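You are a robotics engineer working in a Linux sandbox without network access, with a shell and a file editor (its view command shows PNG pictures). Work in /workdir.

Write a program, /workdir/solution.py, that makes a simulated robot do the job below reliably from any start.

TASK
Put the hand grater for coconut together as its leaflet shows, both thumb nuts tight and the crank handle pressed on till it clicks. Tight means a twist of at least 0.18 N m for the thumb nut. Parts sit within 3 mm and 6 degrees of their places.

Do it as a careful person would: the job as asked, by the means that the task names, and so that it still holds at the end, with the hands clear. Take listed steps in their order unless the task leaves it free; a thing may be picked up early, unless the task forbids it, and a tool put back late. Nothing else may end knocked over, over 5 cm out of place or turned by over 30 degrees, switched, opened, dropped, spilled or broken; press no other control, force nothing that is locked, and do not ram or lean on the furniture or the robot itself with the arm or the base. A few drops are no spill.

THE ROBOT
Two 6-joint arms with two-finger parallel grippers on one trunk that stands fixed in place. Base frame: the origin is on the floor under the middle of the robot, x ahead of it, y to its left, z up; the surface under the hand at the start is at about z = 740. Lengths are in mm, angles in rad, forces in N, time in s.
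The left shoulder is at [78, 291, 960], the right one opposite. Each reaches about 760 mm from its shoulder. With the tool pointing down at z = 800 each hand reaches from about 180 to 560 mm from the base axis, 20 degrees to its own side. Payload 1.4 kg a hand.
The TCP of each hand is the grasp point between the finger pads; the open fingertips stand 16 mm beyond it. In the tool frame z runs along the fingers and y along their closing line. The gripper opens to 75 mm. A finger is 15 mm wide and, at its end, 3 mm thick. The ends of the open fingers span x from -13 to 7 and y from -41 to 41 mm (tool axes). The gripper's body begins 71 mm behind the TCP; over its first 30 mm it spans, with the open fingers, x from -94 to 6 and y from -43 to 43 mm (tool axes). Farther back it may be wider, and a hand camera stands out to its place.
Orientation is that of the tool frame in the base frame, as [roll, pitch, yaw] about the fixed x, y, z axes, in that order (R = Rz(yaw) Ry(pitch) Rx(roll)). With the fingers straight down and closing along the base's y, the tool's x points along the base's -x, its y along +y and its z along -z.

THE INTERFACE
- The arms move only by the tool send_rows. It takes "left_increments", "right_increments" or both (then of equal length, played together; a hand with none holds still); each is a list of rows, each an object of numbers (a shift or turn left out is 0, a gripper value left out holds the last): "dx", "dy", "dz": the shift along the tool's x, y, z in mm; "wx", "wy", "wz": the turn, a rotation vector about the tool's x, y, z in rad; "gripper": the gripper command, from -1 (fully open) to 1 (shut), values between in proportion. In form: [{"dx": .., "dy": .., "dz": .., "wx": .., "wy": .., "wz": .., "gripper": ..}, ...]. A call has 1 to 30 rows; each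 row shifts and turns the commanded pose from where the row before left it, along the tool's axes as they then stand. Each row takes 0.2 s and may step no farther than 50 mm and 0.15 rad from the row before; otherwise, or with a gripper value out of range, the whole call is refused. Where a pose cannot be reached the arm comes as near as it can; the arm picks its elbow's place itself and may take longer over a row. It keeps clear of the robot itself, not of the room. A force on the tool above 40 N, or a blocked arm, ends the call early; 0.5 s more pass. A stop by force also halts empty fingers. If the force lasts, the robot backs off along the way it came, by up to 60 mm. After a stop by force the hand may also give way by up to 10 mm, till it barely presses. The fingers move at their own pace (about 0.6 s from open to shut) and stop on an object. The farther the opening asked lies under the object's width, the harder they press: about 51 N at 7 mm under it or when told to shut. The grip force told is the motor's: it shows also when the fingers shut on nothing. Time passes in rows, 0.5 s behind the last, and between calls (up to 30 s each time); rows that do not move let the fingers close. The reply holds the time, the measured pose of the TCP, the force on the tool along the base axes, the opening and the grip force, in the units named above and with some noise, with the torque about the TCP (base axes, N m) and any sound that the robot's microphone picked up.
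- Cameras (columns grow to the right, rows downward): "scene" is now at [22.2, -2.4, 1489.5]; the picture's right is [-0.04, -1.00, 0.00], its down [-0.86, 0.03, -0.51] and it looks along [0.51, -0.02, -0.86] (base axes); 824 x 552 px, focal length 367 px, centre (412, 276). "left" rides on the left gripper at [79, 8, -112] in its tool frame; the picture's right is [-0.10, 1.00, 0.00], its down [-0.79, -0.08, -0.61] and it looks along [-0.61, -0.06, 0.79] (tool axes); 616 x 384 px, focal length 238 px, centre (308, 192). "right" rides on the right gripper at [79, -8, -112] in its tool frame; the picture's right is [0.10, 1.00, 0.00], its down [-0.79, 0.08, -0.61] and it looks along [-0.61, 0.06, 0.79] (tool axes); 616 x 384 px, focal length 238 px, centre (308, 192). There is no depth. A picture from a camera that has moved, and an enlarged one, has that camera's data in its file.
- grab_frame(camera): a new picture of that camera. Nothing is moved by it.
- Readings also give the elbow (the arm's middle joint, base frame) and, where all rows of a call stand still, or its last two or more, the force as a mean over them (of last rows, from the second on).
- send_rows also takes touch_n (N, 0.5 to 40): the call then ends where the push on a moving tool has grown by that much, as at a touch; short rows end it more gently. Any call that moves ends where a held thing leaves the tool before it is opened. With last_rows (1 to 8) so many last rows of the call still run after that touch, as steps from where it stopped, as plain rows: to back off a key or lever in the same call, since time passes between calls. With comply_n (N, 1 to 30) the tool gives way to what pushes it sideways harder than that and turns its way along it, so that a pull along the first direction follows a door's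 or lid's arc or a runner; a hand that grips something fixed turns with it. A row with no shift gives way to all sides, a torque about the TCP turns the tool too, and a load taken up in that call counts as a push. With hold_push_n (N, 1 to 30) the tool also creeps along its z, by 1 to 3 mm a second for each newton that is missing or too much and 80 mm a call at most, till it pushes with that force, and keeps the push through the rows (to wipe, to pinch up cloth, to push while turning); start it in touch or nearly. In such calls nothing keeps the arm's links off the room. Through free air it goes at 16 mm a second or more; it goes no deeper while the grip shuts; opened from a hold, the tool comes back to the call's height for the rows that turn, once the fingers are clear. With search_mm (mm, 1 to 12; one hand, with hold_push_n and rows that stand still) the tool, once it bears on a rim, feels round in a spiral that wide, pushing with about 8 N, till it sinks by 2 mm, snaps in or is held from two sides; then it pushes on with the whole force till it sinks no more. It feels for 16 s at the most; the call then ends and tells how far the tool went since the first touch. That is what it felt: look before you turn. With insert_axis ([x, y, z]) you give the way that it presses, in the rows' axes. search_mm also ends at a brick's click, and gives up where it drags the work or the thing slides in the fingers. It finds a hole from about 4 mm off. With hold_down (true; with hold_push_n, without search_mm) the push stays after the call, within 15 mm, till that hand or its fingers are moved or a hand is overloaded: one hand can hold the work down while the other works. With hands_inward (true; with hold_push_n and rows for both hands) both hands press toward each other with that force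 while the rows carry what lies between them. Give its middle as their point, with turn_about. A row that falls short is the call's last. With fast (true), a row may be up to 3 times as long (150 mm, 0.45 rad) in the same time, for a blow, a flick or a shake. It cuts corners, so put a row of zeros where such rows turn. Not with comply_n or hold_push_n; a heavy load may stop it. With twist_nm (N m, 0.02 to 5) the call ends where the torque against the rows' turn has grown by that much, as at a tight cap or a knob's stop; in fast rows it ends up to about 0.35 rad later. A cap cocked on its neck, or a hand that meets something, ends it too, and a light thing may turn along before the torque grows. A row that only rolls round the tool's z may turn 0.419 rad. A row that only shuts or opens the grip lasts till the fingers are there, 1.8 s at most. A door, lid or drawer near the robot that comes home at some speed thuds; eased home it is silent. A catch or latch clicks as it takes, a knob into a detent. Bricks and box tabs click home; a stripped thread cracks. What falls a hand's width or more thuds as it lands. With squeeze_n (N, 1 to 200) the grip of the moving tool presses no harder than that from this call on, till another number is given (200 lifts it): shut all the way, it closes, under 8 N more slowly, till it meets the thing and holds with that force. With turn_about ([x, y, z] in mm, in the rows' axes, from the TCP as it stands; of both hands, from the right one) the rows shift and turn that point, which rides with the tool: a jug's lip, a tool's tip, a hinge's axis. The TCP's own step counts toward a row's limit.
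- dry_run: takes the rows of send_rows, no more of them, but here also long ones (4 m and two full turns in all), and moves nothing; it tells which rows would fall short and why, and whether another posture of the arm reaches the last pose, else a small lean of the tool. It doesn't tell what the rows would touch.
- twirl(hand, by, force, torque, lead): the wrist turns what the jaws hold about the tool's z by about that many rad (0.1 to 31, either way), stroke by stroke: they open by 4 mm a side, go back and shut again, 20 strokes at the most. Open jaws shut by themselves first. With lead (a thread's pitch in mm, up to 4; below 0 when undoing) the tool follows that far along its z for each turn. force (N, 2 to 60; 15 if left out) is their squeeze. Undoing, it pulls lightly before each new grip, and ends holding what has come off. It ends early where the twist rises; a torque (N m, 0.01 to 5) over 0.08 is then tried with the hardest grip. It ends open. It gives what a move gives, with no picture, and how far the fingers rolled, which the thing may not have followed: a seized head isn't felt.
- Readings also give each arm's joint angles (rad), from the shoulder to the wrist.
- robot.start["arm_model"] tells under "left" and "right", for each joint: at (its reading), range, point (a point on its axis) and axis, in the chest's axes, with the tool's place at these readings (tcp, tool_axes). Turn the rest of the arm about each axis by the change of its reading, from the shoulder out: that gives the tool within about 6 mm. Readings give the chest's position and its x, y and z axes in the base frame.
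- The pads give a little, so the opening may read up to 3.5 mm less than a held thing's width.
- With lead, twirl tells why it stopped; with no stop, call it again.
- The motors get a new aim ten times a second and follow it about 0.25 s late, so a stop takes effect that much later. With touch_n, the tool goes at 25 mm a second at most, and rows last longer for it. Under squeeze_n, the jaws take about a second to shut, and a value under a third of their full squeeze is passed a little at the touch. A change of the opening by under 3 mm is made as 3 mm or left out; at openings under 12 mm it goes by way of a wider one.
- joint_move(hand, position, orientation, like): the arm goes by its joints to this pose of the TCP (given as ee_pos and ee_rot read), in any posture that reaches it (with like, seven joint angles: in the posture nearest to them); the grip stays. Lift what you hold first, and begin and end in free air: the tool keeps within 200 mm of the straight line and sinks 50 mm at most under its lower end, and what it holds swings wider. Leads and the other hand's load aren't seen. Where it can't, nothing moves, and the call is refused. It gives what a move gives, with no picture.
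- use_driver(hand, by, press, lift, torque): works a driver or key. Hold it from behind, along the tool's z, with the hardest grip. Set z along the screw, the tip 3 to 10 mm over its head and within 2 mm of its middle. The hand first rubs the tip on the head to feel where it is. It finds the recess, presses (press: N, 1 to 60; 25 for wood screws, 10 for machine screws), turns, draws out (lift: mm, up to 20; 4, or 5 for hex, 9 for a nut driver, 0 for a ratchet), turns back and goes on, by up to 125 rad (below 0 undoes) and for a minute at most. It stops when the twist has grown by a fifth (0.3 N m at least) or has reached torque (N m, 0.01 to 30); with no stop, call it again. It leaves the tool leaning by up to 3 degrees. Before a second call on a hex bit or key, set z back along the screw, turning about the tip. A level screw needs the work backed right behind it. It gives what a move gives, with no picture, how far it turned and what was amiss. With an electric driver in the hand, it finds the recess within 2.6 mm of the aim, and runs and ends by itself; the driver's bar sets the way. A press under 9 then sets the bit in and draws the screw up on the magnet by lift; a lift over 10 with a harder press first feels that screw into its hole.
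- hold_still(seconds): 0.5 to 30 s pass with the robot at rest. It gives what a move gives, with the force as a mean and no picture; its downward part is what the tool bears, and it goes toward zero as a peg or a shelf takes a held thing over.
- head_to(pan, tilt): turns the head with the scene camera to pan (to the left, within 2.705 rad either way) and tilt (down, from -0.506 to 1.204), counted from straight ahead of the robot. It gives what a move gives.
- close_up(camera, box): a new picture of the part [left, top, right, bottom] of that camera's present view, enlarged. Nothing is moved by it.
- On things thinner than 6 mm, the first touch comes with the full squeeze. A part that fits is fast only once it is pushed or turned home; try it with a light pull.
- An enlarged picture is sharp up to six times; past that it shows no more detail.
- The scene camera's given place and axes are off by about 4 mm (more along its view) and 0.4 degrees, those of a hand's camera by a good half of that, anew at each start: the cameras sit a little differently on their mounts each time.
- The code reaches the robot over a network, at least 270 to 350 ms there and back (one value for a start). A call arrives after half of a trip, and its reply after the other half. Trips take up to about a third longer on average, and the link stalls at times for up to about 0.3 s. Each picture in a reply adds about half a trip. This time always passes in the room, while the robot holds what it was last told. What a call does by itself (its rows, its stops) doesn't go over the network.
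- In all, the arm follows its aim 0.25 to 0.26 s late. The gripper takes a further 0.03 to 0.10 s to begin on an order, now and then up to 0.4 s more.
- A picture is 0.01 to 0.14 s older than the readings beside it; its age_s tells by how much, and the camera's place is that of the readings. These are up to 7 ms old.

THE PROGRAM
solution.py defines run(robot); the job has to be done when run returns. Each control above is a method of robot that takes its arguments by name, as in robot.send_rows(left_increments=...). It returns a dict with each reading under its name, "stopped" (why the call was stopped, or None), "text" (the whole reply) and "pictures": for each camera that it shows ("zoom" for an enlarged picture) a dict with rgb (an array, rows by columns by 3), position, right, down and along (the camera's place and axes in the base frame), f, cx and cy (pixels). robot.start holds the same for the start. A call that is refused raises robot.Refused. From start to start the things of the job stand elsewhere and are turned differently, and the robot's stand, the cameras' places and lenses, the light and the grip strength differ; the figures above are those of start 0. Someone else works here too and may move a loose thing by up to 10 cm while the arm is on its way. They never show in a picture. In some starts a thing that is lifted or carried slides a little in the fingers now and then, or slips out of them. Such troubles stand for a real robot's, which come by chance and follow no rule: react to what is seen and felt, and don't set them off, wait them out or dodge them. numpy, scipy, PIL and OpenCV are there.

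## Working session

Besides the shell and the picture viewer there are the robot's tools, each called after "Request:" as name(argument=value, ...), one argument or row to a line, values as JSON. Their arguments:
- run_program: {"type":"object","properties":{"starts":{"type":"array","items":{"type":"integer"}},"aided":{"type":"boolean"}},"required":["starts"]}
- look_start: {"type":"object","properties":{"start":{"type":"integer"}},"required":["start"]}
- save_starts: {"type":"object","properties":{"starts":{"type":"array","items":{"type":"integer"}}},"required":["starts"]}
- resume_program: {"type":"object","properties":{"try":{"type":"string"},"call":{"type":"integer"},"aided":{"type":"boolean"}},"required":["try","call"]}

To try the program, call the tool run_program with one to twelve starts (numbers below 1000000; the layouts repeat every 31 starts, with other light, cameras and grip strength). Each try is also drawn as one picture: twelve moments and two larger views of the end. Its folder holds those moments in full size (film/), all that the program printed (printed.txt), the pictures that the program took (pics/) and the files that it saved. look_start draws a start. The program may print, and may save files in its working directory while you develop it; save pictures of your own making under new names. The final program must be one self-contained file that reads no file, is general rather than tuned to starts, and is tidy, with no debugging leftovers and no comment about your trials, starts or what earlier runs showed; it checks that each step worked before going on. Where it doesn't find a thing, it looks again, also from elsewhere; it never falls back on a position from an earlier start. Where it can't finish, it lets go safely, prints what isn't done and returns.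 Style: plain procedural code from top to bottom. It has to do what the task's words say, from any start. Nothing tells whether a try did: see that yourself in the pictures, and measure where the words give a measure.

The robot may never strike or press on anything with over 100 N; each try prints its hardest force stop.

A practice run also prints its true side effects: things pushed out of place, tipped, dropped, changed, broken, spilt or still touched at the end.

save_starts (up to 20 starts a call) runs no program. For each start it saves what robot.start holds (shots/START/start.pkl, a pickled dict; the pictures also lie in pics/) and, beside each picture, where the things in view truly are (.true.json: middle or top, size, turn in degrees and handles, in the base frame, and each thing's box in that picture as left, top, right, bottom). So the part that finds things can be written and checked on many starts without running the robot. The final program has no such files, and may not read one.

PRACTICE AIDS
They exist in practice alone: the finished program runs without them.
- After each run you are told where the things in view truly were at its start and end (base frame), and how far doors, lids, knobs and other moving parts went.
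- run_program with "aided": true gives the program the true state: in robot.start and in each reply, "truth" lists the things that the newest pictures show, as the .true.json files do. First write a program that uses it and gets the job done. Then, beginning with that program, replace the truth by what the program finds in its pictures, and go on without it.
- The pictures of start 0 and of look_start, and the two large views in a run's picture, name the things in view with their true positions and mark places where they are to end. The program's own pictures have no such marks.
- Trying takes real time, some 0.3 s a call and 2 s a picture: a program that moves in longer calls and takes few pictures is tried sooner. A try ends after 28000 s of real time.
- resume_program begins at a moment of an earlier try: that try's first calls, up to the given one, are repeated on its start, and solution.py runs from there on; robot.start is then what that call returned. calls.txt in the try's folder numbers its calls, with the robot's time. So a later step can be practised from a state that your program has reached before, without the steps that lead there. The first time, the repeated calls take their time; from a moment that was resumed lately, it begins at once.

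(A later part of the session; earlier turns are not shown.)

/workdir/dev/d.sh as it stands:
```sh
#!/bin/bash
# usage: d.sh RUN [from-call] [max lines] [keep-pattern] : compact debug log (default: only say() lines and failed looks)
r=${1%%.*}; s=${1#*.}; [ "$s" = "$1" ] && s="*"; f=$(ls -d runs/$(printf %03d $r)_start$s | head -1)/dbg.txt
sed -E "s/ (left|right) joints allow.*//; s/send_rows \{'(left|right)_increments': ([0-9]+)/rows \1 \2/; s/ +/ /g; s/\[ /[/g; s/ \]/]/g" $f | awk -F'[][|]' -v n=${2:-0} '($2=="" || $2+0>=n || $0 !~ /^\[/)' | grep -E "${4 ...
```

Request:
run_program(
  starts=[49,50,62,63,64,65,69,70,72,74,75,76],
  aided=true,
)

```text
start 49: the program ran to its end; ended at 1147 s after 516 calls; force stops 0; side effects: none; picture: runs/049_start49/film.png
truly, at the start (base frame, mm): grater frame middle [523.0, 260.0, 812.0], turned -90.0 degrees; catch pan middle [383.0, 463.0, 758.0], turned -8.0 degrees; bearing block middle [304.0, 317.0, 762.0], turned -26.0 degrees; bearing block middle [294.0, 208.0, 762.0], turned 4.0 degrees; pinned roller middle [375.0, 261.0, 763.0], turned -176.0 degrees; feed hopper middle [566.0, 445.0, 765.0], turned 0.0 degrees; wooden pusher middle [516.0, 17.0, 781.0], turned -81.0 degrees; crank handle middle [314.0, 94.0, 753.0], turned 0.0 degrees; thumb nut middle [419.0, 104.0, 754.0], turned -135.0 degrees; thumb nut middle [354.0, -28.0, 754.0], turned -119.0 degrees; coconut milk brick middle [343.0, -120.0, 758.0], turned 2.0 degrees; pandan paste box middle [438.0, -115.0, 757.0], turned -87.0 degrees; flour box middle [363.0, -210.0, 760.0], turned 0.0 degrees; shipping label middle [553.0, -110.0, 815.0], turned -90.0 degrees; label feeder middle [579.0, -110.0, 777.0], turned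 -90.0 degrees; brown carton left bottom flap middle [343.0, -365.0, 749.0], turned to 0.0 degrees (shut 90.0, open 0.0)
truly, at the end (base frame, mm): grater frame middle [472.0, 244.0, 812.0], turned -92.0 degrees; catch pan middle [473.0, 244.0, 776.0], turned -93.0 degrees; bearing block middle [474.0, 305.0, 844.0], turned 88.0 degrees; pinned roller middle [472.0, 231.0, 840.0], turned 178.0 degrees; feed hopper middle [471.0, 244.0, 893.0], turned -92.0 degrees; wooden pusher middle [470.0, 244.0, 915.0], turned -91.0 degrees; crank handle middle [465.0, 124.0, 813.0], turned 178.0 degrees; thumb nut middle [525.0, 182.0, 885.0], turned -139.0 degrees; thumb nut middle [419.0, 306.0, 885.0], turned -93.0 degrees; brown carton back bottom flap middle [339.0, -570.0, 752.0], turned to 0.0 degrees (shut 90.0, open 0.0); brown carton front bottom flap middle [339.0, -400.0, 742.0], turned to 0.0 degrees (shut 90.0, open 0.0); brown carton left bottom flap middle [343.0, -365.0, 749.0], turned to 0.0 degrees (shut 90.0, open 0.0); brown carton back wall middle [433.0, -570.0, 752.0], turned to 178.0 degrees (shut 90.0, open 0.0); brown carton left wall middle [433.0, -365.0, 749.0], turned to 2.0 degrees (shut 90.0, open 0.0); flour box middle [363.0, -210.0, 760.0], turned 0.0 degrees; brown carton back top flap middle [527.0, -570.0, 752.0], turned to 0.0 degrees (shut 90.0, open 0.0)
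truly, parts that move: brown carton left bottom flap turns from 90 (shut) to 0 (open) degrees: 0 at the start, 0 to 0 on the way, 0 at the end; brown carton front bottom flap turns from 90 (shut) to 0 (open) degrees: 0 at the start, 0 to 0 on the way, 0 at the end; brown carton back bottom flap turns from 90 (shut) to 0 (open) degrees: 0 at the start, 0 to 0 on the way, 0 at the end; brown carton left wall turns from 90 (shut) to 0 (open) degrees: 2 at the start, 2 to 2 on the way, 2 at the end; brown carton back wall turns from 90 (shut) to 0 (open) degrees: 178 at the start, 178 to 178 on the way, 178 at the end; brown carton left top flap turns from 90 (shut) to 0 (open) degrees: 0 at the start, 0 to 0 on the way, 0 at the end; brown carton back top flap turns from 90 (shut) to 0 (open) degrees: 0 at the start, 0 to 0 on the way, 0 at the end
The grater is put together.

start 50: the program ran to its end; ended at 1107 s after 490 calls; force stops 0; side effects: none; picture: runs/049_start50/film.png
truly, at the start (base frame, mm): grater frame middle [550.0, -76.0, 812.0], turned 82.0 degrees; catch pan middle [340.0, 177.0, 758.0], turned -89.0 degrees; bearing block middle [403.0, 63.0, 762.0], turned 110.0 degrees; bearing block middle [314.0, -52.0, 762.0], turned 31.0 degrees; pinned roller middle [384.0, -77.0, 763.0], turned 177.0 degrees; feed hopper middle [564.0, 178.0, 765.0], turned -82.0 degrees; wooden pusher middle [575.0, -260.0, 781.0], turned 89.0 degrees; crank handle middle [388.0, -288.0, 753.0], turned -5.0 degrees; thumb nut middle [289.0, -222.0, 754.0], turned -166.0 degrees; thumb nut middle [423.0, -218.0, 754.0], turned -172.0 degrees; coconut milk brick middle [343.0, -420.0, 758.0], turned 2.0 degrees; pandan paste box middle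 [438.0, -415.0, 757.0], turned -87.0 degrees; shipping label middle [553.0, -410.0, 815.0], turned -90.0 degrees; flour box middle [363.0, -510.0, 760.0], turned 0.0 degrees; label feeder middle [579.0, -410.0, 777.0], turned -90.0 degrees
truly, at the end (base frame, mm): grater frame middle [471.0, -89.0, 812.0], turned 76.0 degrees; catch pan middle [472.0, -89.0, 776.0], turned -104.0 degrees; bearing block middle [458.0, -147.0, 844.0], turned -104.0 degrees; pinned roller middle [468.0, -101.0, 840.0], turned 166.0 degrees; feed hopper middle [471.0, -88.0, 893.0], turned -104.0 degrees; wooden pusher middle [469.0, -89.0, 915.0], turned 76.0 degrees; crank handle middle [444.0, -206.0, 813.0], turned -13.0 degrees; thumb nut middle [432.0, -17.0, 885.0], turned -121.0 degrees; thumb nut middle [511.0, -160.0, 885.0], turned 144.0 degrees; coconut milk brick middle [343.0, -420.0, 758.0], turned 2.0 degrees; flour box middle [363.0, -510.0, 760.0], turned 0.0 degrees; pandan paste box middle [438.0, -415.0, 757.0], turned -87.0 degrees; brown carton left bottom flap middle [343.0, -665.0, 749.0], turned to 0.0 degrees (shut 90.0, open 0.0); brown carton front bottom flap middle [339.0, -700.0, 742.0], turned to 0.0 degrees (shut 90.0, open 0.0); brown carton left wall middle [433.0, -665.0, 749.0], turned to 2.0 degrees (shut 90.0, open 0.0); shipping label middle [553.0, -410.0, 815.0], turned -90.0 degrees
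truly, parts that move: brown carton left bottom flap turns from 90 (shut) to 0 (open) degrees: 0 at the start, 0 to 0 on the way, 0 at the end; brown carton front bottom flap turns from 90 (shut) to 0 (open) degrees: 0 at the start, 0 to 0 on the way, 0 at the end; brown carton left wall turns from 90 (shut) to 0 (open) degrees: 2 at the start, 2 to 2 on the way, 2 at the end
The grater is put together.

start 62: the program ran to its end; ended at 1484 s after 674 calls; force stops 0; side effects: none; picture: runs/049_start62/film.png
truly, at the start (base frame, mm): grater frame middle [530.0, -22.0, 812.0], turned 92.0 degrees; catch pan middle [368.0, 225.0, 758.0], turned -90.0 degrees; bearing block middle [275.0, 215.0, 762.0], turned -5.0 degrees; bearing block middle [325.0, 140.0, 762.0], turned 84.0 degrees; pinned roller middle [394.0, 20.0, 763.0], turned -180.0 degrees; feed hopper middle [523.0, 172.0, 765.0], turned -88.0 degrees; wooden pusher middle [318.0, -29.0, 781.0], turned 83.0 degrees; crank handle middle [378.0, -194.0, 753.0], turned 6.0 degrees; thumb nut middle [497.0, -184.0, 754.0], turned -178.0 degrees; thumb nut middle [604.0, -231.0, 754.0], turned -161.0 degrees; coconut milk brick middle [343.0, -370.0, 758.0], turned 2.0 degrees; pandan paste box middle [438.0, -365.0, 757.0], turned -87.0 degrees; shipping label middle [553.0, -360.0, 815.0], turned -90.0 degrees; flour box middle [363.0, -460.0, 760.0], turned 0.0 degrees; label feeder middle [579.0, -360.0, 777.0], turned -90.0 degrees
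truly, at the end (base frame, mm): grater frame middle [482.0, -43.0, 812.0], turned 90.0 degrees; catch pan middle [481.0, -43.0, 776.0], turned 88.0 degrees; bearing block middle [482.0, 18.0, 844.0], turned -90.0 degrees; pinned roller middle [481.0, -56.0, 840.0], turned 180.0 degrees; feed hopper middle [481.0, -43.0, 893.0], turned -91.0 degrees; wooden pusher middle [480.0, -42.0, 915.0], turned 90.0 degrees; crank handle middle [481.0, -163.0, 813.0], turned 0.0 degrees; thumb nut middle [427.0, 18.0, 885.0], turned 43.0 degrees; thumb nut middle [536.0, -103.0, 885.0], turned -151.0 degrees; flour box middle [363.0, -460.0, 760.0], turned 0.0 degrees; coconut milk brick middle [343.0, -370.0, 758.0], turned 2.0 degrees; brown carton left bottom flap middle [343.0, -615.0, 749.0], turned to 0.0 degrees (shut 90.0, open 0.0); brown carton front bottom flap middle [339.0, -650.0, 742.0], turned to 0.0 degrees (shut 90.0, open 0.0); pandan paste box middle [438.0, -365.0, 757.0], turned -87.0 degrees; brown carton left wall middle [433.0, -615.0, 749.0], turned to 2.0 degrees (shut 90.0, open 0.0); brown carton middle [433.0, -650.0, 742.0], turned -90.0 degrees
truly, parts that move: brown carton left bottom flap turns from 90 (shut) to 0 (open) degrees: 0 at the start, 0 to 0 on the way, 0 at the end; brown carton front bottom flap turns from 90 (shut) to 0 (open) degrees: 0 at the start, 0 to 0 on the way, 0 at the end; brown carton left wall turns from 90 (shut) to 0 (open) degrees: 2 at the start, 2 to 2 on the way, 2 at the end; brown carton left top flap turns from 90 (shut) to 0 (open) degrees: 0 at the start, 0 to 0 on the way, 0 at the end
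block 1: the right arm stopped: stopped in row 5 (right hand): the held thing left the tool; the commanded pose is now the measured one
block 1: the right camera does not find the block 1
block 2: the right arm stopped: stopped in row 4 (right hand): the held thing left the tool; the commanded pose is now the measured one
roller: the right arm stopped: stopped in row 3 (right hand): the held thing left the tool; the commanded pose is now the measured one
pusher: the right camera does not find the pusher
The grater is put together.

start 63: the program ran to its end; ended at 2149 s after 967 calls; force stops 2, the hardest at 42 N; side effects: grater roller on the floor; picture: runs/049_start63/film.png
truly, at the start (base frame, mm): grater frame middle [503.0, 27.0, 812.0], turned -85.0 degrees; catch pan middle [311.0, 216.0, 758.0], turned -175.0 degrees; bearing block middle [276.0, 115.0, 762.0], turned -96.0 degrees; bearing block middle [257.0, -60.0, 762.0], turned 148.0 degrees; pinned roller middle [352.0, 36.0, 763.0], turned -177.0 degrees; feed hopper middle [521.0, 226.0, 765.0], turned 176.0 degrees; wooden pusher middle [522.0, -227.0, 781.0], turned 175.0 degrees; crank handle middle [274.0, -188.0, 753.0], turned 9.0 degrees; thumb nut middle [494.0, -138.0, 754.0], turned 133.0 degrees; thumb nut middle [389.0, -240.0, 754.0], turned -125.0 degrees; coconut milk brick middle [293.0, -370.0, 758.0], turned 2.0 degrees; pandan paste box middle [388.0, -365.0, 757.0], turned -87.0 degrees; shipping label middle [503.0, -360.0, 815.0], turned -90.0 degrees; flour box middle [313.0, -460.0, 760.0], turned 0.0 degrees; label feeder middle [529.0, -360.0, 777.0], turned -90.0 degrees
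truly, at the end (base frame, mm): grater frame middle [350.0, 249.0, 812.0], turned -70.0 degrees; catch pan middle [352.0, 250.0, 776.0], turned 110.0 degrees; bearing block middle [370.0, 192.0, 844.0], turned 110.0 degrees; bearing block middle [330.0, 305.0, 844.0], turned -70.0 degrees; feed hopper middle [536.0, 268.0, 765.0], turned 150.0 degrees; wooden pusher middle [522.0, -227.0, 781.0], turned 175.0 degrees; crank handle middle [274.0, -188.0, 753.0], turned 9.0 degrees; thumb nut middle [494.0, -138.0, 754.0], turned 133.0 degrees; thumb nut middle [389.0, -240.0, 754.0], turned -125.0 degrees; flour box middle [313.0, -460.0, 760.0], turned 0.0 degrees; coconut milk brick middle [293.0, -370.0, 758.0], turned 2.0 degrees; brown carton left bottom flap middle [293.0, -615.0, 749.0], turned to 0.0 degrees (shut 90.0, open 0.0); brown carton front bottom flap middle [289.0, -650.0, 742.0], turned to 0.0 degrees (shut 90.0, open 0.0); pandan paste box middle [388.0, -365.0, 757.0], turned -87.0 degrees; brown carton left wall middle [383.0, -615.0, 749.0], turned to 2.0 degrees (shut 90.0, open 0.0); brown carton middle [383.0, -650.0, 742.0], turned -90.0 degrees
truly, parts that move: brown carton left bottom flap turns from 90 (shut) to 0 (open) degrees: 0 at the start, 0 to 0 on the way, 0 at the end; brown carton front bottom flap turns from 90 (shut) to 0 (open) degrees: 0 at the start, 0 to 0 on the way, 0 at the end; brown carton left wall turns from 90 (shut) to 0 (open) degrees: 2 at the start, 2 to 2 on the way, 2 at the end; brown carton left top flap turns from 90 (shut) to 0 (open) degrees: 0 at the start, 0 to 0 on the way, 0 at the end
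block 2: the right camera does not find the block 2
frame: the left arm stopped: stopped in row 3 (left hand): the force on the tool passed its limit at 42 N (the readings are from after the stop); the commanded pose is now the measured one
roller: the left camera does not find the roller
roller: the roller cannot be found
roller: the roller cannot be found
roller: the roller cannot be found
roller: the roller cannot be found
roller: the roller cannot be found
roller: the roller cannot be found
roller: the roller cannot be found
the roller could not be fitted
Not done: roller, hopper, nut 1, nut 2, crank, pusher

start 64: the program ran to its end; ended at 1492 s after 685 calls; force stops 0; side effects: none; picture: runs/049_start64/film.png
truly, at the start (base frame, mm): grater frame middle [545.0, 36.0, 812.0], turned 175.0 degrees; catch pan middle [365.0, 284.0, 758.0], turned -172.0 degrees; bearing block middle [422.0, 175.0, 762.0], turned 88.0 degrees; bearing block middle [312.0, 58.0, 762.0], turned 11.0 degrees; pinned roller middle [388.0, 56.0, 763.0], turned 180.0 degrees; feed hopper middle [563.0, 222.0, 765.0], turned -98.0 degrees; wooden pusher middle [465.0, -124.0, 781.0], turned 35.0 degrees; crank handle middle [340.0, -106.0, 753.0], turned 11.0 degrees; thumb nut middle [314.0, -34.0, 754.0], turned -9.0 degrees; thumb nut middle [442.0, -204.0, 754.0], turned -147.0 degrees; coconut milk brick middle [343.0, -320.0, 758.0], turned 2.0 degrees; pandan paste box middle [438.0, -315.0, 757.0], turned -87.0 degrees; shipping label middle [553.0, -310.0, 815.0], turned -90.0 degrees; flour box middle [363.0, -410.0, 760.0], turned 0.0 degrees; label feeder middle [579.0, -310.0, 777.0], turned -90.0 degrees
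truly, at the end (base frame, mm): grater frame middle [419.0, 47.0, 812.0], turned 169.0 degrees; catch pan middle [420.0, 48.0, 776.0], turned 170.0 degrees; bearing block middle [360.0, 58.0, 844.0], turned -11.0 degrees; pinned roller middle [406.0, 49.0, 840.0], turned 79.0 degrees; feed hopper middle [419.0, 46.0, 893.0], turned 170.0 degrees; wooden pusher middle [420.0, 46.0, 915.0], turned -10.0 degrees; crank handle middle [302.0, 75.0, 814.0], turned 79.0 degrees; thumb nut middle [488.0, 89.0, 885.0], turned -35.0 degrees; thumb nut middle [350.0, 4.0, 885.0], turned 139.0 degrees; flour box middle [363.0, -410.0, 760.0], turned 0.0 degrees; brown carton left bottom flap middle [343.0, -565.0, 749.0], turned to 0.0 degrees (shut 90.0, open 0.0); coconut milk brick middle [343.0, -320.0, 758.0], turned 2.0 degrees; brown carton front bottom flap middle [339.0, -600.0, 742.0], turned to 0.0 degrees (shut 90.0, open 0.0); brown carton left wall middle [433.0, -565.0, 749.0], turned to 2.0 degrees (shut 90.0, open 0.0); brown carton middle [433.0, -600.0, 742.0], turned -90.0 degrees; pandan paste box middle [438.0, -315.0, 757.0], turned -87.0 degrees
truly, parts that move: brown carton left bottom flap turns from 90 (shut) to 0 (open) degrees: 0 at the start, 0 to 0 on the way, 0 at the end; brown carton front bottom flap turns from 90 (shut) to 0 (open) degrees: 0 at the start, 0 to 0 on the way, 0 at the end; brown carton left wall turns from 90 (shut) to 0 (open) degrees: 2 at the start, 2 to 2 on the way, 2 at the end
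frame: the left arm stopped: stopped in row 3 (left hand): the held thing left the tool; the commanded pose is now the measured one
block 1: the left arm stopped: stopped in row 3 (left hand): the held thing left the tool; the commanded pose is now the measured one
The grater is put together.

start 65: the program ran to its end; ended at 1357 s after 660 calls; force stops 0; side effects: none; picture: runs/049_start65/film.png
truly, at the start (base frame, mm): grater frame middle [599.0, -131.0, 812.0], turned 79.0 degrees; catch pan middle [415.0, 130.0, 758.0], turned 93.0 degrees; bearing block middle [345.0, -2.0, 762.0], turned -52.0 degrees; bearing block middle [471.0, -221.0, 762.0], turned 177.0 degrees; pinned roller middle [423.0, -70.0, 763.0], turned 176.0 degrees; feed hopper middle [582.0, 74.0, 765.0], turned -95.0 degrees; wooden pusher middle [402.0, -371.0, 781.0], turned 171.0 degrees; crank handle middle [391.0, -274.0, 753.0], turned 0.0 degrees; thumb nut middle [364.0, -202.0, 754.0], turned -143.0 degrees; thumb nut middle [587.0, -362.0, 754.0], turned 88.0 degrees; coconut milk brick middle [393.0, -470.0, 758.0], turned 2.0 degrees; pandan paste box middle [488.0, -465.0, 757.0], turned -87.0 degrees; flour box middle [413.0, -560.0, 760.0], turned 0.0 degrees; shipping label middle [603.0, -460.0, 815.0], turned -90.0 degrees; label feeder middle [629.0, -460.0, 777.0], turned -90.0 degrees
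truly, at the end (base frame, mm): grater frame middle [498.0, -188.0, 812.0], turned 81.0 degrees; catch pan middle [501.0, -190.0, 776.0], turned 81.0 degrees; bearing block middle [489.0, -247.0, 844.0], turned -99.0 degrees; pinned roller middle [496.0, -201.0, 840.0], turned 171.0 degrees; feed hopper middle [499.0, -188.0, 893.0], turned -99.0 degrees; wooden pusher middle [498.0, -189.0, 915.0], turned -100.0 degrees; crank handle middle [480.0, -307.0, 813.0], turned -9.0 degrees; thumb nut middle [454.0, -120.0, 885.0], turned -127.0 degrees; thumb nut middle [543.0, -256.0, 885.0], turned 80.0 degrees; coconut milk brick middle [393.0, -470.0, 758.0], turned 2.0 degrees; flour box middle [413.0, -560.0, 760.0], turned 0.0 degrees; pandan paste box middle [488.0, -465.0, 757.0], turned -87.0 degrees; brown carton left bottom flap middle [393.0, -715.0, 749.0], turned to 0.0 degrees (shut 90.0, open 0.0); brown carton front bottom flap middle [389.0, -750.0, 742.0], turned to 0.0 degrees (shut 90.0, open 0.0); shipping label middle [603.0, -460.0, 815.0], turned -90.0 degrees
truly, parts that move: brown carton left bottom flap turns from 90 (shut) to 0 (open) degrees: 0 at the start, 0 to 0 on the way, 0 at the end; brown carton front bottom flap turns from 90 (shut) to 0 (open) degrees: 0 at the start, 0 to 0 on the way, 0 at the end; brown carton left wall turns from 90 (shut) to 0 (open) degrees: 2 at the start, 2 to 2 on the way, 2 at the end
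pusher: the right camera does not find the pusher
The grater is put together.

start 69: the program ran to its end; ended at 1389 s after 625 calls; force stops 0; side effects: none; picture: runs/049_start69/film.png
truly, at the start (base frame, mm): grater frame middle [627.0, 98.0, 812.0], turned -39.0 degrees; catch pan middle [264.0, 152.0, 758.0], turned -40.0 degrees; bearing block middle [355.0, 106.0, 762.0], turned -23.0 degrees; bearing block middle [319.0, 30.0, 762.0], turned -33.0 degrees; pinned roller middle [480.0, 22.0, 763.0], turned -141.0 degrees; feed hopper middle [456.0, 229.0, 765.0], turned -45.0 degrees; wooden pusher middle [672.0, -107.0, 781.0], turned -146.0 degrees; crank handle middle [594.0, -167.0, 753.0], turned 42.0 degrees; thumb nut middle [408.0, -4.0, 754.0], turned 132.0 degrees; thumb nut middle [482.0, -121.0, 754.0], turned 41.0 degrees
truly, at the end (base frame, mm): grater frame middle [430.0, 131.0, 812.0], turned -49.0 degrees; catch pan middle [429.0, 130.0, 776.0], turned -49.0 degrees; bearing block middle [390.0, 176.0, 844.0], turned -48.0 degrees; bearing block middle [470.0, 86.0, 844.0], turned -48.0 degrees; pinned roller middle [439.0, 122.0, 840.0], turned -138.0 degrees; feed hopper middle [430.0, 131.0, 893.0], turned -48.0 degrees; wooden pusher middle [430.0, 130.0, 915.0], turned -50.0 degrees; crank handle middle [507.0, 38.0, 813.0], turned -138.0 degrees; thumb nut middle [511.0, 122.0, 885.0], turned -8.0 degrees; thumb nut middle [349.0, 140.0, 885.0], turned 53.0 degrees; door lever middle [467.0, 766.0, 1021.0], turned to -0.0 degrees (shut 0.0, open 40.0)
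truly, parts that move: light switch rocker turns from -7 (shut) to 7 (open) degrees: 7 at the start, 7 to 7 on the way, 7 at the end; door lever turns from 0 (shut) to 40 (open) degrees: -0 at the start, -0 to -0 on the way, -0 at the end; brown carton left bottom flap turns from 90 (shut) to 0 (open) degrees: 0 at the start, 0 to 0 on the way, 0 at the end
The grater is put together.

start 70: the program ran to its end; ended at 318 s after 162 calls; force stops 11, the hardest at 46 N; side effects: none; picture: runs/049_start70/film.png
truly, at the start (base frame, mm): grater frame middle [573.0, 10.0, 812.0], turned -90.0 degrees; catch pan middle [409.0, 219.0, 758.0], turned 80.0 degrees; bearing block middle [341.0, 117.0, 762.0], turned 17.0 degrees; bearing block middle [370.0, 52.0, 762.0], turned 56.0 degrees; pinned roller middle [444.0, 20.0, 763.0], turned -180.0 degrees; feed hopper middle [593.0, 218.0, 765.0], turned 89.0 degrees; wooden pusher middle [505.0, -148.0, 781.0], turned -80.0 degrees; crank handle middle [385.0, -171.0, 753.0], turned 0.0 degrees; thumb nut middle [353.0, -98.0, 754.0], turned 0.0 degrees; thumb nut middle [472.0, -268.0, 754.0], turned 99.0 degrees; coconut milk brick middle [393.0, -370.0, 758.0], turned 2.0 degrees; pandan paste box middle [488.0, -365.0, 757.0], turned -87.0 degrees; flour box middle [413.0, -460.0, 760.0], turned 0.0 degrees; shipping label middle [603.0, -360.0, 815.0], turned -90.0 degrees; label feeder middle [629.0, -360.0, 777.0], turned -90.0 degrees
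truly, at the end (base frame, mm): grater frame middle [578.0, 10.0, 812.0], turned -92.0 degrees; catch pan middle [579.0, 10.0, 776.0], turned 88.0 degrees; bearing block middle [338.0, 120.0, 762.0], turned 17.0 degrees; bearing block middle [362.0, -3.0, 762.0], turned 55.0 degrees; pinned roller middle [436.0, 17.0, 764.0], turned -175.0 degrees; feed hopper middle [593.0, 218.0, 765.0], turned 89.0 degrees; wooden pusher middle [505.0, -148.0, 781.0], turned -80.0 degrees; crank handle middle [385.0, -171.0, 753.0], turned 0.0 degrees; thumb nut middle [353.0, -98.0, 754.0], turned 0.0 degrees; thumb nut middle [472.0, -268.0, 754.0], turned 99.0 degrees; flour box middle [413.0, -460.0, 760.0], turned 0.0 degrees; coconut milk brick middle [393.0, -370.0, 758.0], turned 2.0 degrees; brown carton left bottom flap middle [393.0, -615.0, 749.0], turned to 0.0 degrees (shut 90.0, open 0.0); brown carton front bottom flap middle [389.0, -650.0, 742.0], turned to 0.0 degrees (shut 90.0, open 0.0); pandan paste box middle [488.0, -365.0, 757.0], turned -87.0 degrees; brown carton left wall middle [483.0, -615.0, 749.0], turned to 2.0 degrees (shut 90.0, open 0.0)
truly, parts that move: brown carton left bottom flap turns from 90 (shut) to 0 (open) degrees: 0 at the start, 0 to 0 on the way, 0 at the end; brown carton front bottom flap turns from 90 (shut) to 0 (open) degrees: 0 at the start, 0 to 0 on the way, 0 at the end; brown carton left wall turns from 90 (shut) to 0 (open) degrees: 2 at the start, 2 to 2 on the way, 2 at the end
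frame: the fingers did not close well on the roller
frame: the left arm stopped: stopped in row 8 (left hand): the force on the tool passed its limit at 44 N (the readings are from after the stop); the commanded pose is now the measured one
frame: the left arm stopped: stopped in row 4 (left hand): the force on the tool passed its limit at 46 N (the readings are from after the stop); the commanded pose is now the measured one
block 1: the left camera does not find the block 1
block 1: the left arm stopped: stopped in row 4 (left hand): the force on the tool passed its limit at 40 N (the readings are from after the stop); the commanded pose is now the measured one
block 1: the left arm stopped: stopped in row 4 (left hand): the force on the tool passed its limit at 43 N (the readings are from after the stop); the commanded pose is now the measured one
block 1: the left arm stopped: stopped in row 3 (left hand): the force on the tool passed its limit at 46 N (the readings are from after the stop); the commanded pose is now the measured one
block 1: the left arm stopped: stopped in row 3 (left hand): the force on the tool passed its limit at 44 N (the readings are from after the stop); the commanded pose is now the measured one
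block 1: the left arm stopped: stopped in row 3 (left hand): the force on the tool passed its limit at 44 N (the readings are from after the stop); the commanded pose is now the measured one
block 1: the left arm stopped: stopped in row 3 (left hand): the force on the tool passed its limit at 43 N (the readings are from after the stop); the commanded pose is now the measured one
block 1: the left arm stopped: stopped in row 3 (left hand): the force on the tool passed its limit at 43 N (the readings are from after the stop); the commanded pose is now the measured one
the block 1 could not be fitted
the left arm stopped: stopped in row 4 (left hand): the force on the tool passed its limit at 40 N (the readings are from after the stop); the commanded pose is now the measured one
Not done: block 1, block 2, frame, roller, hopper, nut 1, nut 2, crank, pusher

start 72: the program ran to its end; ended at 1098 s after 501 calls; force stops 0; side effects: none; picture: runs/049_start72/film.png
truly, at the start (base frame, mm): grater frame middle [480.0, 383.0, 812.0], turned -48.0 degrees; catch pan middle [177.0, 438.0, 758.0], turned -36.0 degrees; bearing block middle [210.0, 308.0, 762.0], turned -63.0 degrees; bearing block middle [315.0, 164.0, 762.0], turned 134.0 degrees; pinned roller middle [345.0, 305.0, 763.0], turned -141.0 degrees; feed hopper middle [344.0, 526.0, 765.0], turned -140.0 degrees; wooden pusher middle [523.0, 196.0, 781.0], turned -42.0 degrees; crank handle middle [410.0, 125.0, 753.0], turned 22.0 degrees; thumb nut middle [489.0, 74.0, 754.0], turned -6.0 degrees; thumb nut middle [560.0, 77.0, 754.0], turned 131.0 degrees; grater leaflet middle [623.0, 544.0, 873.0], turned -45.0 degrees
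truly, at the end (base frame, mm): grater frame middle [480.0, 383.0, 812.0], turned -48.0 degrees; catch pan middle [479.0, 382.0, 776.0], turned 131.0 degrees; bearing block middle [439.0, 428.0, 844.0], turned 132.0 degrees; pinned roller middle [488.0, 373.0, 840.0], turned -138.0 degrees; feed hopper middle [480.0, 383.0, 893.0], turned 132.0 degrees; wooden pusher middle [479.0, 383.0, 915.0], turned -47.0 degrees; crank handle middle [558.0, 291.0, 813.0], turned -138.0 degrees; thumb nut middle [561.0, 375.0, 885.0], turned 17.0 degrees; thumb nut middle [399.0, 391.0, 885.0], turned 153.0 degrees
truly, parts that move: brown carton left bottom flap turns from 90 (shut) to 0 (open) degrees: 0 at the start, 0 to 0 on the way, 0 at the end; brown carton front bottom flap turns from 90 (shut) to 0 (open) degrees: 0 at the start, 0 to 0 on the way, 0 at the end; brown carton left wall turns from 90 (shut) to 0 (open) degrees: 2 at the start, 2 to 2 on the way, 2 at the end
The grater is put together.

start 74: the program ran to its end; ended at 1305 s after 607 calls; force stops 0; side effects: none; picture: runs/049_start74/film.png
truly, at the start (base frame, mm): grater frame middle [573.0, 410.0, 812.0], turned -90.0 degrees; catch pan middle [399.0, 627.0, 758.0], turned -90.0 degrees; bearing block middle [356.0, 414.0, 762.0], turned -144.0 degrees; bearing block middle [337.0, 301.0, 762.0], turned -93.0 degrees; pinned roller middle [429.0, 447.0, 763.0], turned 180.0 degrees; feed hopper middle [575.0, 621.0, 765.0], turned -92.0 degrees; wooden pusher middle [504.0, 143.0, 781.0], turned -153.0 degrees; crank handle middle [393.0, 217.0, 753.0], turned -8.0 degrees; thumb nut middle [631.0, 238.0, 754.0], turned -72.0 degrees; thumb nut middle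 [474.0, 259.0, 754.0], turned -92.0 degrees; brown carton front bottom flap middle [389.0, -250.0, 742.0], turned to 0.0 degrees (shut 90.0, open 0.0); brown carton left bottom flap middle [393.0, -215.0, 749.0], turned to 0.0 degrees (shut 90.0, open 0.0); brown carton back bottom flap middle [389.0, -420.0, 752.0], turned to 0.0 degrees (shut 90.0, open 0.0); brown carton left wall middle [483.0, -215.0, 749.0], turned to 2.0 degrees (shut 90.0, open 0.0); brown carton back wall middle [483.0, -420.0, 752.0], turned to 178.0 degrees (shut 90.0, open 0.0); brown carton front top flap middle [577.0, -250.0, 742.0], turned to 0.0 degrees (shut 90.0, open 0.0)
truly, at the end (base frame, mm): grater frame middle [494.0, 389.0, 812.0], turned -94.0 degrees; catch pan middle [496.0, 389.0, 776.0], turned -94.0 degrees; bearing block middle [490.0, 329.0, 844.0], turned -94.0 degrees; bearing block middle [499.0, 449.0, 844.0], turned -94.0 degrees; pinned roller middle [493.0, 376.0, 840.0], turned 176.0 degrees; feed hopper middle [494.0, 389.0, 893.0], turned -94.0 degrees; wooden pusher middle [493.0, 389.0, 915.0], turned -94.0 degrees; crank handle middle [486.0, 268.0, 813.0], turned -4.0 degrees; thumb nut middle [443.0, 452.0, 885.0], turned -81.0 degrees; thumb nut middle [544.0, 325.0, 885.0], turned 158.0 degrees; brown carton back bottom flap middle [389.0, -420.0, 752.0], turned to 0.0 degrees (shut 90.0, open 0.0); brown carton right bottom flap middle [393.0, -455.0, 745.0], turned to -0.0 degrees (shut 90.0, open 0.0); brown carton back wall middle [483.0, -420.0, 752.0], turned to 178.0 degrees (shut 90.0, open 0.0); brown carton front bottom flap middle [389.0, -250.0, 742.0], turned to 0.0 degrees (shut 90.0, open 0.0); brown carton left bottom flap middle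 [393.0, -215.0, 749.0], turned to 0.0 degrees (shut 90.0, open 0.0)
truly, parts that move: brown carton front bottom flap turns from 90 (shut) to 0 (open) degrees: 0 at the start, 0 to 0 on the way, 0 at the end; brown carton left bottom flap turns from 90 (shut) to 0 (open) degrees: 0 at the start, 0 to 0 on the way, 0 at the end; brown carton back bottom flap turns from 90 (shut) to 0 (open) degrees: 0 at the start, 0 to 0 on the way, 0 at the end; brown carton left wall turns from 90 (shut) to 0 (open) degrees: 2 at the start, 2 to 2 on the way, 2 at the end; brown carton back wall turns from 90 (shut) to 0 (open) degrees: 178 at the start, 178 to 178 on the way, 178 at the end; brown carton front top flap turns from 90 (shut) to 0 (open) degrees: 0 at the start, 0 to 0 on the way, 0 at the end; brown carton left top flap turns from 90 (shut) to 0 (open) degrees: 0 at the start, 0 to 0 on the way, 0 at the end; brown carton back top flap turns from 90 (shut) to 0 (open) degrees: 0 at the start, 0 to 0 on the way, 0 at the end
pan: the pan is not in the middle
pan: the pan is not in the middle
block 2: the left arm stopped: stopped in row 3 (left hand): the held thing left the tool; the commanded pose is now the measured one
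The grater is put together.

start 75: the program ran to its end; ended at 1217 s after 530 calls; force stops 0; side effects: none; picture: runs/049_start75/film.png
truly, at the start (base frame, mm): grater frame middle [546.0, -24.0, 812.0], turned -91.0 degrees; catch pan middle [385.0, 170.0, 758.0], turned -83.0 degrees; bearing block middle [300.0, 67.0, 762.0], turned 49.0 degrees; bearing block middle [303.0, -12.0, 762.0], turned -36.0 degrees; pinned roller middle [411.0, -50.0, 763.0], turned 176.0 degrees; feed hopper middle [544.0, 173.0, 765.0], turned -90.0 degrees; wooden pusher middle [535.0, -252.0, 781.0], turned 167.0 degrees; crank handle middle [335.0, -229.0, 753.0], turned 20.0 degrees; thumb nut middle [546.0, -170.0, 754.0], turned 0.0 degrees; thumb nut middle [446.0, -312.0, 754.0], turned -73.0 degrees; coconut milk brick middle [343.0, -420.0, 758.0], turned 2.0 degrees; pandan paste box middle [438.0, -415.0, 757.0], turned -87.0 degrees; shipping label middle [553.0, -410.0, 815.0], turned -90.0 degrees; flour box middle [363.0, -510.0, 760.0], turned 0.0 degrees; label feeder middle [579.0, -410.0, 777.0], turned -90.0 degrees
truly, at the end (base frame, mm): grater frame middle [443.0, -40.0, 812.0], turned -98.0 degrees; catch pan middle [445.0, -39.0, 776.0], turned -99.0 degrees; bearing block middle [435.0, -100.0, 844.0], turned -98.0 degrees; bearing block middle [452.0, 20.0, 844.0], turned 82.0 degrees; pinned roller middle [441.0, -52.0, 840.0], turned 172.0 degrees; feed hopper middle [444.0, -39.0, 893.0], turned -98.0 degrees; wooden pusher middle [444.0, -38.0, 915.0], turned -98.0 degrees; thumb nut middle [398.0, 28.0, 885.0], turned -26.0 degrees; thumb nut middle [489.0, -107.0, 885.0], turned -55.0 degrees; coconut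 milk brick middle [343.0, -420.0, 758.0], turned 2.0 degrees; flour box middle [363.0, -510.0, 760.0], turned 0.0 degrees; pandan paste box middle [438.0, -415.0, 757.0], turned -87.0 degrees; brown carton left bottom flap middle [343.0, -665.0, 749.0], turned to 0.0 degrees (shut 90.0, open 0.0); brown carton front bottom flap middle [339.0, -700.0, 742.0], turned to 0.0 degrees (shut 90.0, open 0.0); brown carton left wall middle [433.0, -665.0, 749.0], turned to 2.0 degrees (shut 90.0, open 0.0); shipping label middle [553.0, -410.0, 815.0], turned -90.0 degrees
truly, parts that move: brown carton left bottom flap turns from 90 (shut) to 0 (open) degrees: 0 at the start, 0 to 0 on the way, 0 at the end; brown carton front bottom flap turns from 90 (shut) to 0 (open) degrees: 0 at the start, 0 to 0 on the way, 0 at the end; brown carton left wall turns from 90 (shut) to 0 (open) degrees: 2 at the start, 2 to 2 on the way, 2 at the end
pusher: the right camera does not find the pusher
The grater is put together.

start 76: the program ran to its end; ended at 1061 s after 461 calls; force stops 0; side effects: none; picture: runs/049_start76/film.png
truly, at the start (base frame, mm): grater frame middle [482.0, 214.0, 812.0], turned -94.0 degrees; catch pan middle [310.0, 425.0, 758.0], turned -119.0 degrees; bearing block middle [264.0, 319.0, 762.0], turned -84.0 degrees; bearing block middle [255.0, 257.0, 762.0], turned -37.0 degrees; pinned roller middle [336.0, 237.0, 763.0], turned -179.0 degrees; feed hopper middle [506.0, 407.0, 765.0], turned -91.0 degrees; wooden pusher middle [542.0, -11.0, 781.0], turned -84.0 degrees; crank handle middle [305.0, 53.0, 753.0], turned -25.0 degrees; thumb nut middle [441.0, 29.0, 754.0], turned 30.0 degrees; thumb nut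 middle [272.0, 181.0, 754.0], turned -82.0 degrees; coconut milk brick middle [293.0, -170.0, 758.0], turned 2.0 degrees; pandan paste box middle [388.0, -165.0, 757.0], turned -87.0 degrees; shipping label middle [503.0, -160.0, 815.0], turned -90.0 degrees; flour box middle [313.0, -260.0, 760.0], turned 0.0 degrees; label feeder middle [529.0, -160.0, 777.0], turned -90.0 degrees; grater leaflet middle [696.0, 254.0, 873.0], turned -87.0 degrees
truly, at the end (base frame, mm): grater frame middle [482.0, 214.0, 812.0], turned -94.0 degrees; catch pan middle [481.0, 214.0, 776.0], turned 86.0 degrees; bearing block middle [485.0, 275.0, 844.0], turned -94.0 degrees; bearing block middle [478.0, 154.0, 844.0], turned -93.0 degrees; pinned roller middle [482.0, 201.0, 840.0], turned 177.0 degrees; feed hopper middle [481.0, 214.0, 893.0], turned 86.0 degrees; wooden pusher middle [480.0, 213.0, 915.0], turned -93.0 degrees; crank handle middle [499.0, 93.0, 853.0], turned -3.0 degrees; thumb nut middle [431.0, 277.0, 885.0], turned -138.0 degrees; thumb nut middle [533.0, 151.0, 885.0], turned -40.0 degrees; brown carton left bottom flap middle [293.0, -415.0, 749.0], turned to 0.0 degrees (shut 90.0, open 0.0); brown carton front bottom flap middle [289.0, -450.0, 742.0], turned to 0.0 degrees (shut 90.0, open 0.0); brown carton back bottom flap middle [289.0, -620.0, 752.0], turned to 0.0 degrees (shut 90.0, open 0.0); brown carton left wall middle [383.0, -415.0, 749.0], turned to 2.0 degrees (shut 90.0, open 0.0); brown carton middle [383.0, -450.0, 742.0], turned -90.0 degrees; flour box middle [313.0, -260.0, 760.0], turned 0.0 degrees
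truly, parts that move: brown carton left bottom flap turns from 90 (shut) to 0 (open) degrees: 0 at the start, 0 to 0 on the way, 0 at the end; brown carton front bottom flap turns from 90 (shut) to 0 (open) degrees: 0 at the start, 0 to 0 on the way, 0 at the end; brown carton back bottom flap turns from 90 (shut) to 0 (open) degrees: 0 at the start, 0 to 0 on the way, 0 at the end; brown carton left wall turns from 90 (shut) to 0 (open) degrees: 2 at the start, 2 to 2 on the way, 2 at the end; brown carton left top flap turns from 90 (shut) to 0 (open) degrees: 0 at the start, 0 to 0 on the way, 0 at the end; brown carton front top flap turns from 90 (shut) to 0 (open) degrees: 0 at the start, 0 to 0 on the way, 0 at the end
The grater is put together.
```

```bash
cd /workdir; dev/d.sh 49.70 95 60 | cut -c1-230; grep "^\[1[12][0-9]|" runs/049_start70/dbg.txt | grep send_rows | cut -c1-200
```

```text
[95|164] pan [0.23 -1.21 18.04 0.04 0. -0.23] friction 1.7 tip [-0.57 9. 22.06]
[97|168] pan [-0.06 -0.79 18.01 -0. 0. -0.3] friction 1.9 tip [-0.95 9.79 22.09]
[100|173] pan after [-0.63 -1.39 17.93 -0.04 -0.04 -1.18]
[101|175] CHECKPOINT 101 pan
[101|175] TRUTH frame [573.0, 10.0, 812.0] -90.0 | pan [-1. 0. 36.] y180 t0
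[101|175] DONE pan
[101|175] TOW right [-105. -135. 0.] ['roller', 'crank', 'pusher'] [-60. 51.29 110.47 1.7 1.7 -0.79] 1.0 623.2573284893713 479.85069630405684
[101|175] MOVE roller left 2.52 [0. 0. 0. 0. 3.14 0.] [440. 180. 1.05]
[107|188] reach 44 [-0.15 -3.66 13.51] [1.06 0.38 0.22]
[109|191] reach 44 [0.28 -3.67 13.07] [1.37 0.39 0.49]
[111|195] reach 44 [0.07 -3.57 13.5] [1.1 0.25 0.37]
[113|198] reach 44 [0.22 -3.83 13.22] [1.16 0.35 0.36]
[115|204] rows left 1, 'squeeze_n': 200} pos [442.3 26.7 796.5] F [3.6 -1.9 0.4] M [0. 0.02 -0.01] w 58.2 g 0.1 STOP stopped in row 1 (left hand): the force on the tool passed its limit at 40 N (the readings are from aft
[116|205] hold_still {'seconds': 0.5} stops so far: 1, the hardest at 40 N
[116|205] TROUBLE frame the fingers did not close well on the roller 
[119|209] TOW right [-105. -135. 0.] ['roller', 'crank', 'pusher'] [-60. 51.29 110.47 1.7 1.7 -0.79] 1.0 623.4274061341263 480.0849411465297
[119|209] MOVE roller left 2.93 [0.27 0. -1. 0. 2.62 0.] [440. 180. 1.05]
[125|221] reach 56 [28.46 -6.16 40.51] [2.76 2.13 -1.29]
[127|225] reach 56 [4.13 9.06 8.26] [-0.82 0.54 0.25]
[129|229] reach 56 [4. 9.34 8.42] [-1.15 -0.12 0.88]
[131|232] reach 56 [3.86 9.43 8.4] [-1.37 0.08 0.6]
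[132|235] rows left 14} pos [444.1 57. 821.2] F [0.5 0.3 0.9] M [0.01 0. 0.02] w 70.1 g 0.1 STOP stopped in row 8 (left hand): the force on the tool passed its limit at 44 N (the readings are from after the stop); the co
[132|235] TROUBLE frame the left arm stopped: stopped in row 8 (left hand): the force on the tool passed its limit at 44 N (the readings are from after the stop); the commanded pose is now the measured one 
[133|237] rows left 4} pos [442.4 58.9 816.1] F [0.1 0.6 0.5] M [-0.04 -0.01 0.01] w 69.1 g 0.1 STOP stopped in row 4 (left hand): the force on the tool passed its limit at 46 N (the readings are from after the stop); th
[133|237] TROUBLE frame the left arm stopped: stopped in row 4 (left hand): the force on the tool passed its limit at 46 N (the readings are from after the stop); the commanded pose is now the measured one 
[136|242] hold_still {'seconds': 0.5} stops so far: 3, the hardest at 46 N
[137|244] CHECKPOINT 137 frame
[137|244] TRUTH frame [573.0, 10.0, 812.0] -90.0 | pan [-1. 1. 36.] y180 t0
[137|244] DONE frame
[137|244] PLAN block 1 left 1.51 [0. 15.73 32. 1.93 1.93 -0.52] [60. 0. 82. 0. 0. 0.]
[139|267] look left ('block 1',) ok=False f=720 1.9s corr 8.0mm 1.57deg fra 21/60/100/3.2 rol 194/32/49/1.5! blo1 402/22/0/1.3! blo2 262/28/32/1.8!
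[139|267] TROUBLE block 1 the left camera does not find the block 1 
[141|272] look left ('block 1',) ok=False f=721 2.0s corr 9.2mm 1.87deg rol 63/37/89/1.8! blo1 263/16/0/2.4! blo2 299/75/65/2.0 nut1 16/81/75/2.3
[144|282] look left ('block 1',) ok=False f=720 2.1s corr 4.4mm 0.68deg rol 163/31/58/3.1! blo1 216/8/0/2.7! blo2 339/75/99/2.0
[147|287] sighting block 1 0.75 [360. -2.5 0.87] [0. 0. 0.]
[148|287] sighting block 1 0.57 [360. -2.5 0.87] [180. 0. 0.]
[149|287] sighting block 1 0 [360. -2.5 2.44] [0. 0. 0.]
[149|287] view left missing [] unsure ['block 1']
[152|296] confirm block 1 0.61
[152|296] view left missing [] unsure []
[152|296] PLAN block 1 left 1.4 [0. 15.73 32. 1.93 1.93 -0.52] [60. 0. 82. 0. 0. 0.]
[155|305] rows left 4} pos [339. 10.8 761.5] F [-0.7 0.3 3.3] M [-0.03 0.06 -0.01] w 42.2 g 0.0 STOP stopped in row 4 (left hand): the force on the tool passed its limit at 40 N (the readings are from after the stop); th
[155|305] TROUBLE block 1 the left arm stopped: stopped in row 4 (left hand): the force on the tool passed its limit at 40 N (the readings are from after the stop); the commanded pose is now the measured one 
[155|305] PLAN block 1 right 1.63 [-0. -12.47 31.71 1.82 1.82 -0.66] [-60. 0. 82. 0. 0. -0.]
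[156|307] rows left 27} pos [339.5 9.6 761.1] F [0.7 -0.2 4.7] M [-0.03 0.08 -0.06] w 42.2 g 0.1 STOP stopped in row 4 (left hand): the force on the tool passed its limit at 43 N (the readings are from after the stop); t
[156|307] TROUBLE block 1 the left arm stopped: stopped in row 4 (left hand): the force on the tool passed its limit at 43 N (the readings are from after the stop); the commanded pose is now the measured one 
[156|307] PLAN block 1 right 1.63 [-0. -12.47 31.71 1.82 1.82 -0.66] [-60. 0. 82. 0. 0. -0.]
[157|309] rows left 27} pos [340.6 9.1 760.9] F [0.3 0.5 3.7] M [-0.04 0.12 -0.06] w 42.2 g 0.0 STOP stopped in row 3 (left hand): the force on the tool passed its limit at 46 N (the readings are from after the stop); th
[157|309] TROUBLE block 1 the left arm stopped: stopped in row 3 (left hand): the force on the tool passed its limit at 46 N (the readings are from after the stop); the commanded pose is now the measured one 
[157|309] PLAN block 1 right 1.63 [-0. -12.47 31.71 1.82 1.82 -0.66] [-60. 0. 82. 0. 0. -0.]
[158|311] rows left 27} pos [341. 8.5 760.9] F [0.6 0. 4.] M [-0.03 0.12 -0.07] w 42.2 g 0.1 STOP stopped in row 3 (left hand): the force on the tool passed its limit at 44 N (the readings are from after the stop); the c
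[158|311] TROUBLE block 1 the left arm stopped: stopped in row 3 (left hand): the force on the tool passed its limit at 44 N (the readings are from after the stop); the commanded pose is now the measured one 
[158|311] PLAN block 1 right 1.63 [-0. -12.47 31.71 1.82 1.82 -0.66] [-60. 0. 82. 0. 0. -0.]
[159|313] rows left 27} pos [341.9 7.7 760.9] F [0.8 0.3 4.6] M [-0.02 0.13 -0.03] w 42.2 g 0.1 STOP stopped in row 3 (left hand): the force on the tool passed its limit at 44 N (the readings are from after the stop); th
[159|313] TROUBLE block 1 the left arm stopped: stopped in row 3 (left hand): the force on the tool passed its limit at 44 N (the readings are from after the stop); the commanded pose is now the measured one 
[159|313] PLAN block 1 right 1.63 [-0. -12.47 31.71 1.82 1.82 -0.66] [-60. 0. 82. 0. 0. -0.]
[160|314] rows left 27} pos [342.6 6.9 760.7] F [1.4 0.3 3.4] M [0.01 0.12 -0.05] w 42.2 g 0.0 STOP stopped in row 3 (left hand): the force on the tool passed its limit at 43 N (the readings are from after the stop); the
[160|314] TROUBLE block 1 the left arm stopped: stopped in row 3 (left hand): the force on the tool passed its limit at 43 N (the readings are from after the stop); the commanded pose is now the measured one 
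[160|314] PLAN block 1 right 1.63 [-0. -12.47 31.71 1.82 1.82 -0.66] [-60. 0. 82. 0. 0. -0.]
[161|316] rows left 27} pos [342.9 6.5 760.4] F [0.7 -0.5 6.1] M [-0.06 0.13 -0.07] w 42.2 g 0.1 STOP stopped in row 3 (left hand): the force on the tool passed its limit at 43 N (the readings are from after the stop); t
[110|195] send_rows {'left_increments': 9} pos [445.3  27.7 817.3] F [-3.5  4.4  9.9] M [-1.01 -0.77 -0.08] w 69.8 g 0.0  left joints allow a turn about the tool's z of: [1.047, -2.967]
[112|198] send_rows {'left_increments': 9} pos [445.   27.2 816.6] F [-5.2  5.4 11. ] M [-1.1  -0.95 -0.11] w 69.8 g 0.0  left joints allow a turn about the tool's z of: [1.047, -3.142]
[114|203] send_rows {'left_increments': 13} pos [446.1  25.9 812.1] F [-12.3   9.3  25.8] M [-2.47 -2.12 -0.35] w 69.1 g 0.0  left joints allow a turn about the tool's z of: [1.047, -3.142]
[115|204] send_rows {'left_increments': 1, 'squeeze_n': 200} pos [442.3  26.7 796.5] F [ 3.6 -1.9  0.4] M [ 0.    0.02 -0.01] w 58.2 g 0.1 STOP stopped in row 1 (left hand): the force on the tool pass
[117|206] send_rows {'left_increments': 2} pos [449.9  21.7 836.6] F [-1.9  0.9 -0.5] M [-0.02 -0.05  0.02] w 58.2 g 0.1  left joints allow a turn about the tool's z of: [1.047, -2.967] stops so far: 
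[118|208] send_rows {'left_increments': 1} pos [449.1  22.  837. ] F [-0.2 -0.6 -0.6] M [-0.05  0.03 -0.02] w 72.3 g 0.0  left joints allow a turn about the tool's z of: [1.047, -2.967] stops so far: 
[119|209] send_rows {'left_increments': 2} pos [447.4  24.3 856.7] F [-3.4  1.9 -1.9] M [-0.02 -0.04  0.03] w 72.3 g 0.0  left joints allow a turn about the tool's z of: [1.047, -2.967] stops so far: 
[120|215] send_rows {'left_increments': 11} pos [444.3  57.8 939.5] F [-1.1  0.9  0.3] M [ 0.02  0.01 -0.01] w 72.3 g 0.1  left joints allow a turn about the tool's z of: [0.873, -3.142] stops so far:
[122|218] send_rows {'left_increments': 5} pos [461.  54. 873.] F [ 0.9 -0.7  0.2] M [0.02 0.   0.04] w 72.3 g 0.0  left joints allow a turn about the tool's z of: [0.873, -3.142] stops so far: 1, the
[124|221] send_rows {'left_increments': 9} pos [460.9  54.7 863.6] F [-0.2  0.4 -0.6] M [ 0.01 -0.02 -0.01] w 72.3 g 0.0  left joints allow a turn about the tool's z of: [0.873, -3.142] stops so far: 
[126|225] send_rows {'left_increments': 11} pos [449.2  58.4 822.2] F [-3.3  0.4  4.5] M [ 0.02 -0.47  0.14] w 68.5 g 0.0  left joints allow a turn about the tool's z of: [0.873, -3.316] stops so far:
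[128|229] send_rows {'left_increments': 9} pos [449.3  58.9 821.7] F [-6.9  1.7  6.9] M [ 0.02 -0.74  0.25] w 68.5 g 0.1  left joints allow a turn about the tool's z of: [0.873, -3.316] stops so far: 
```

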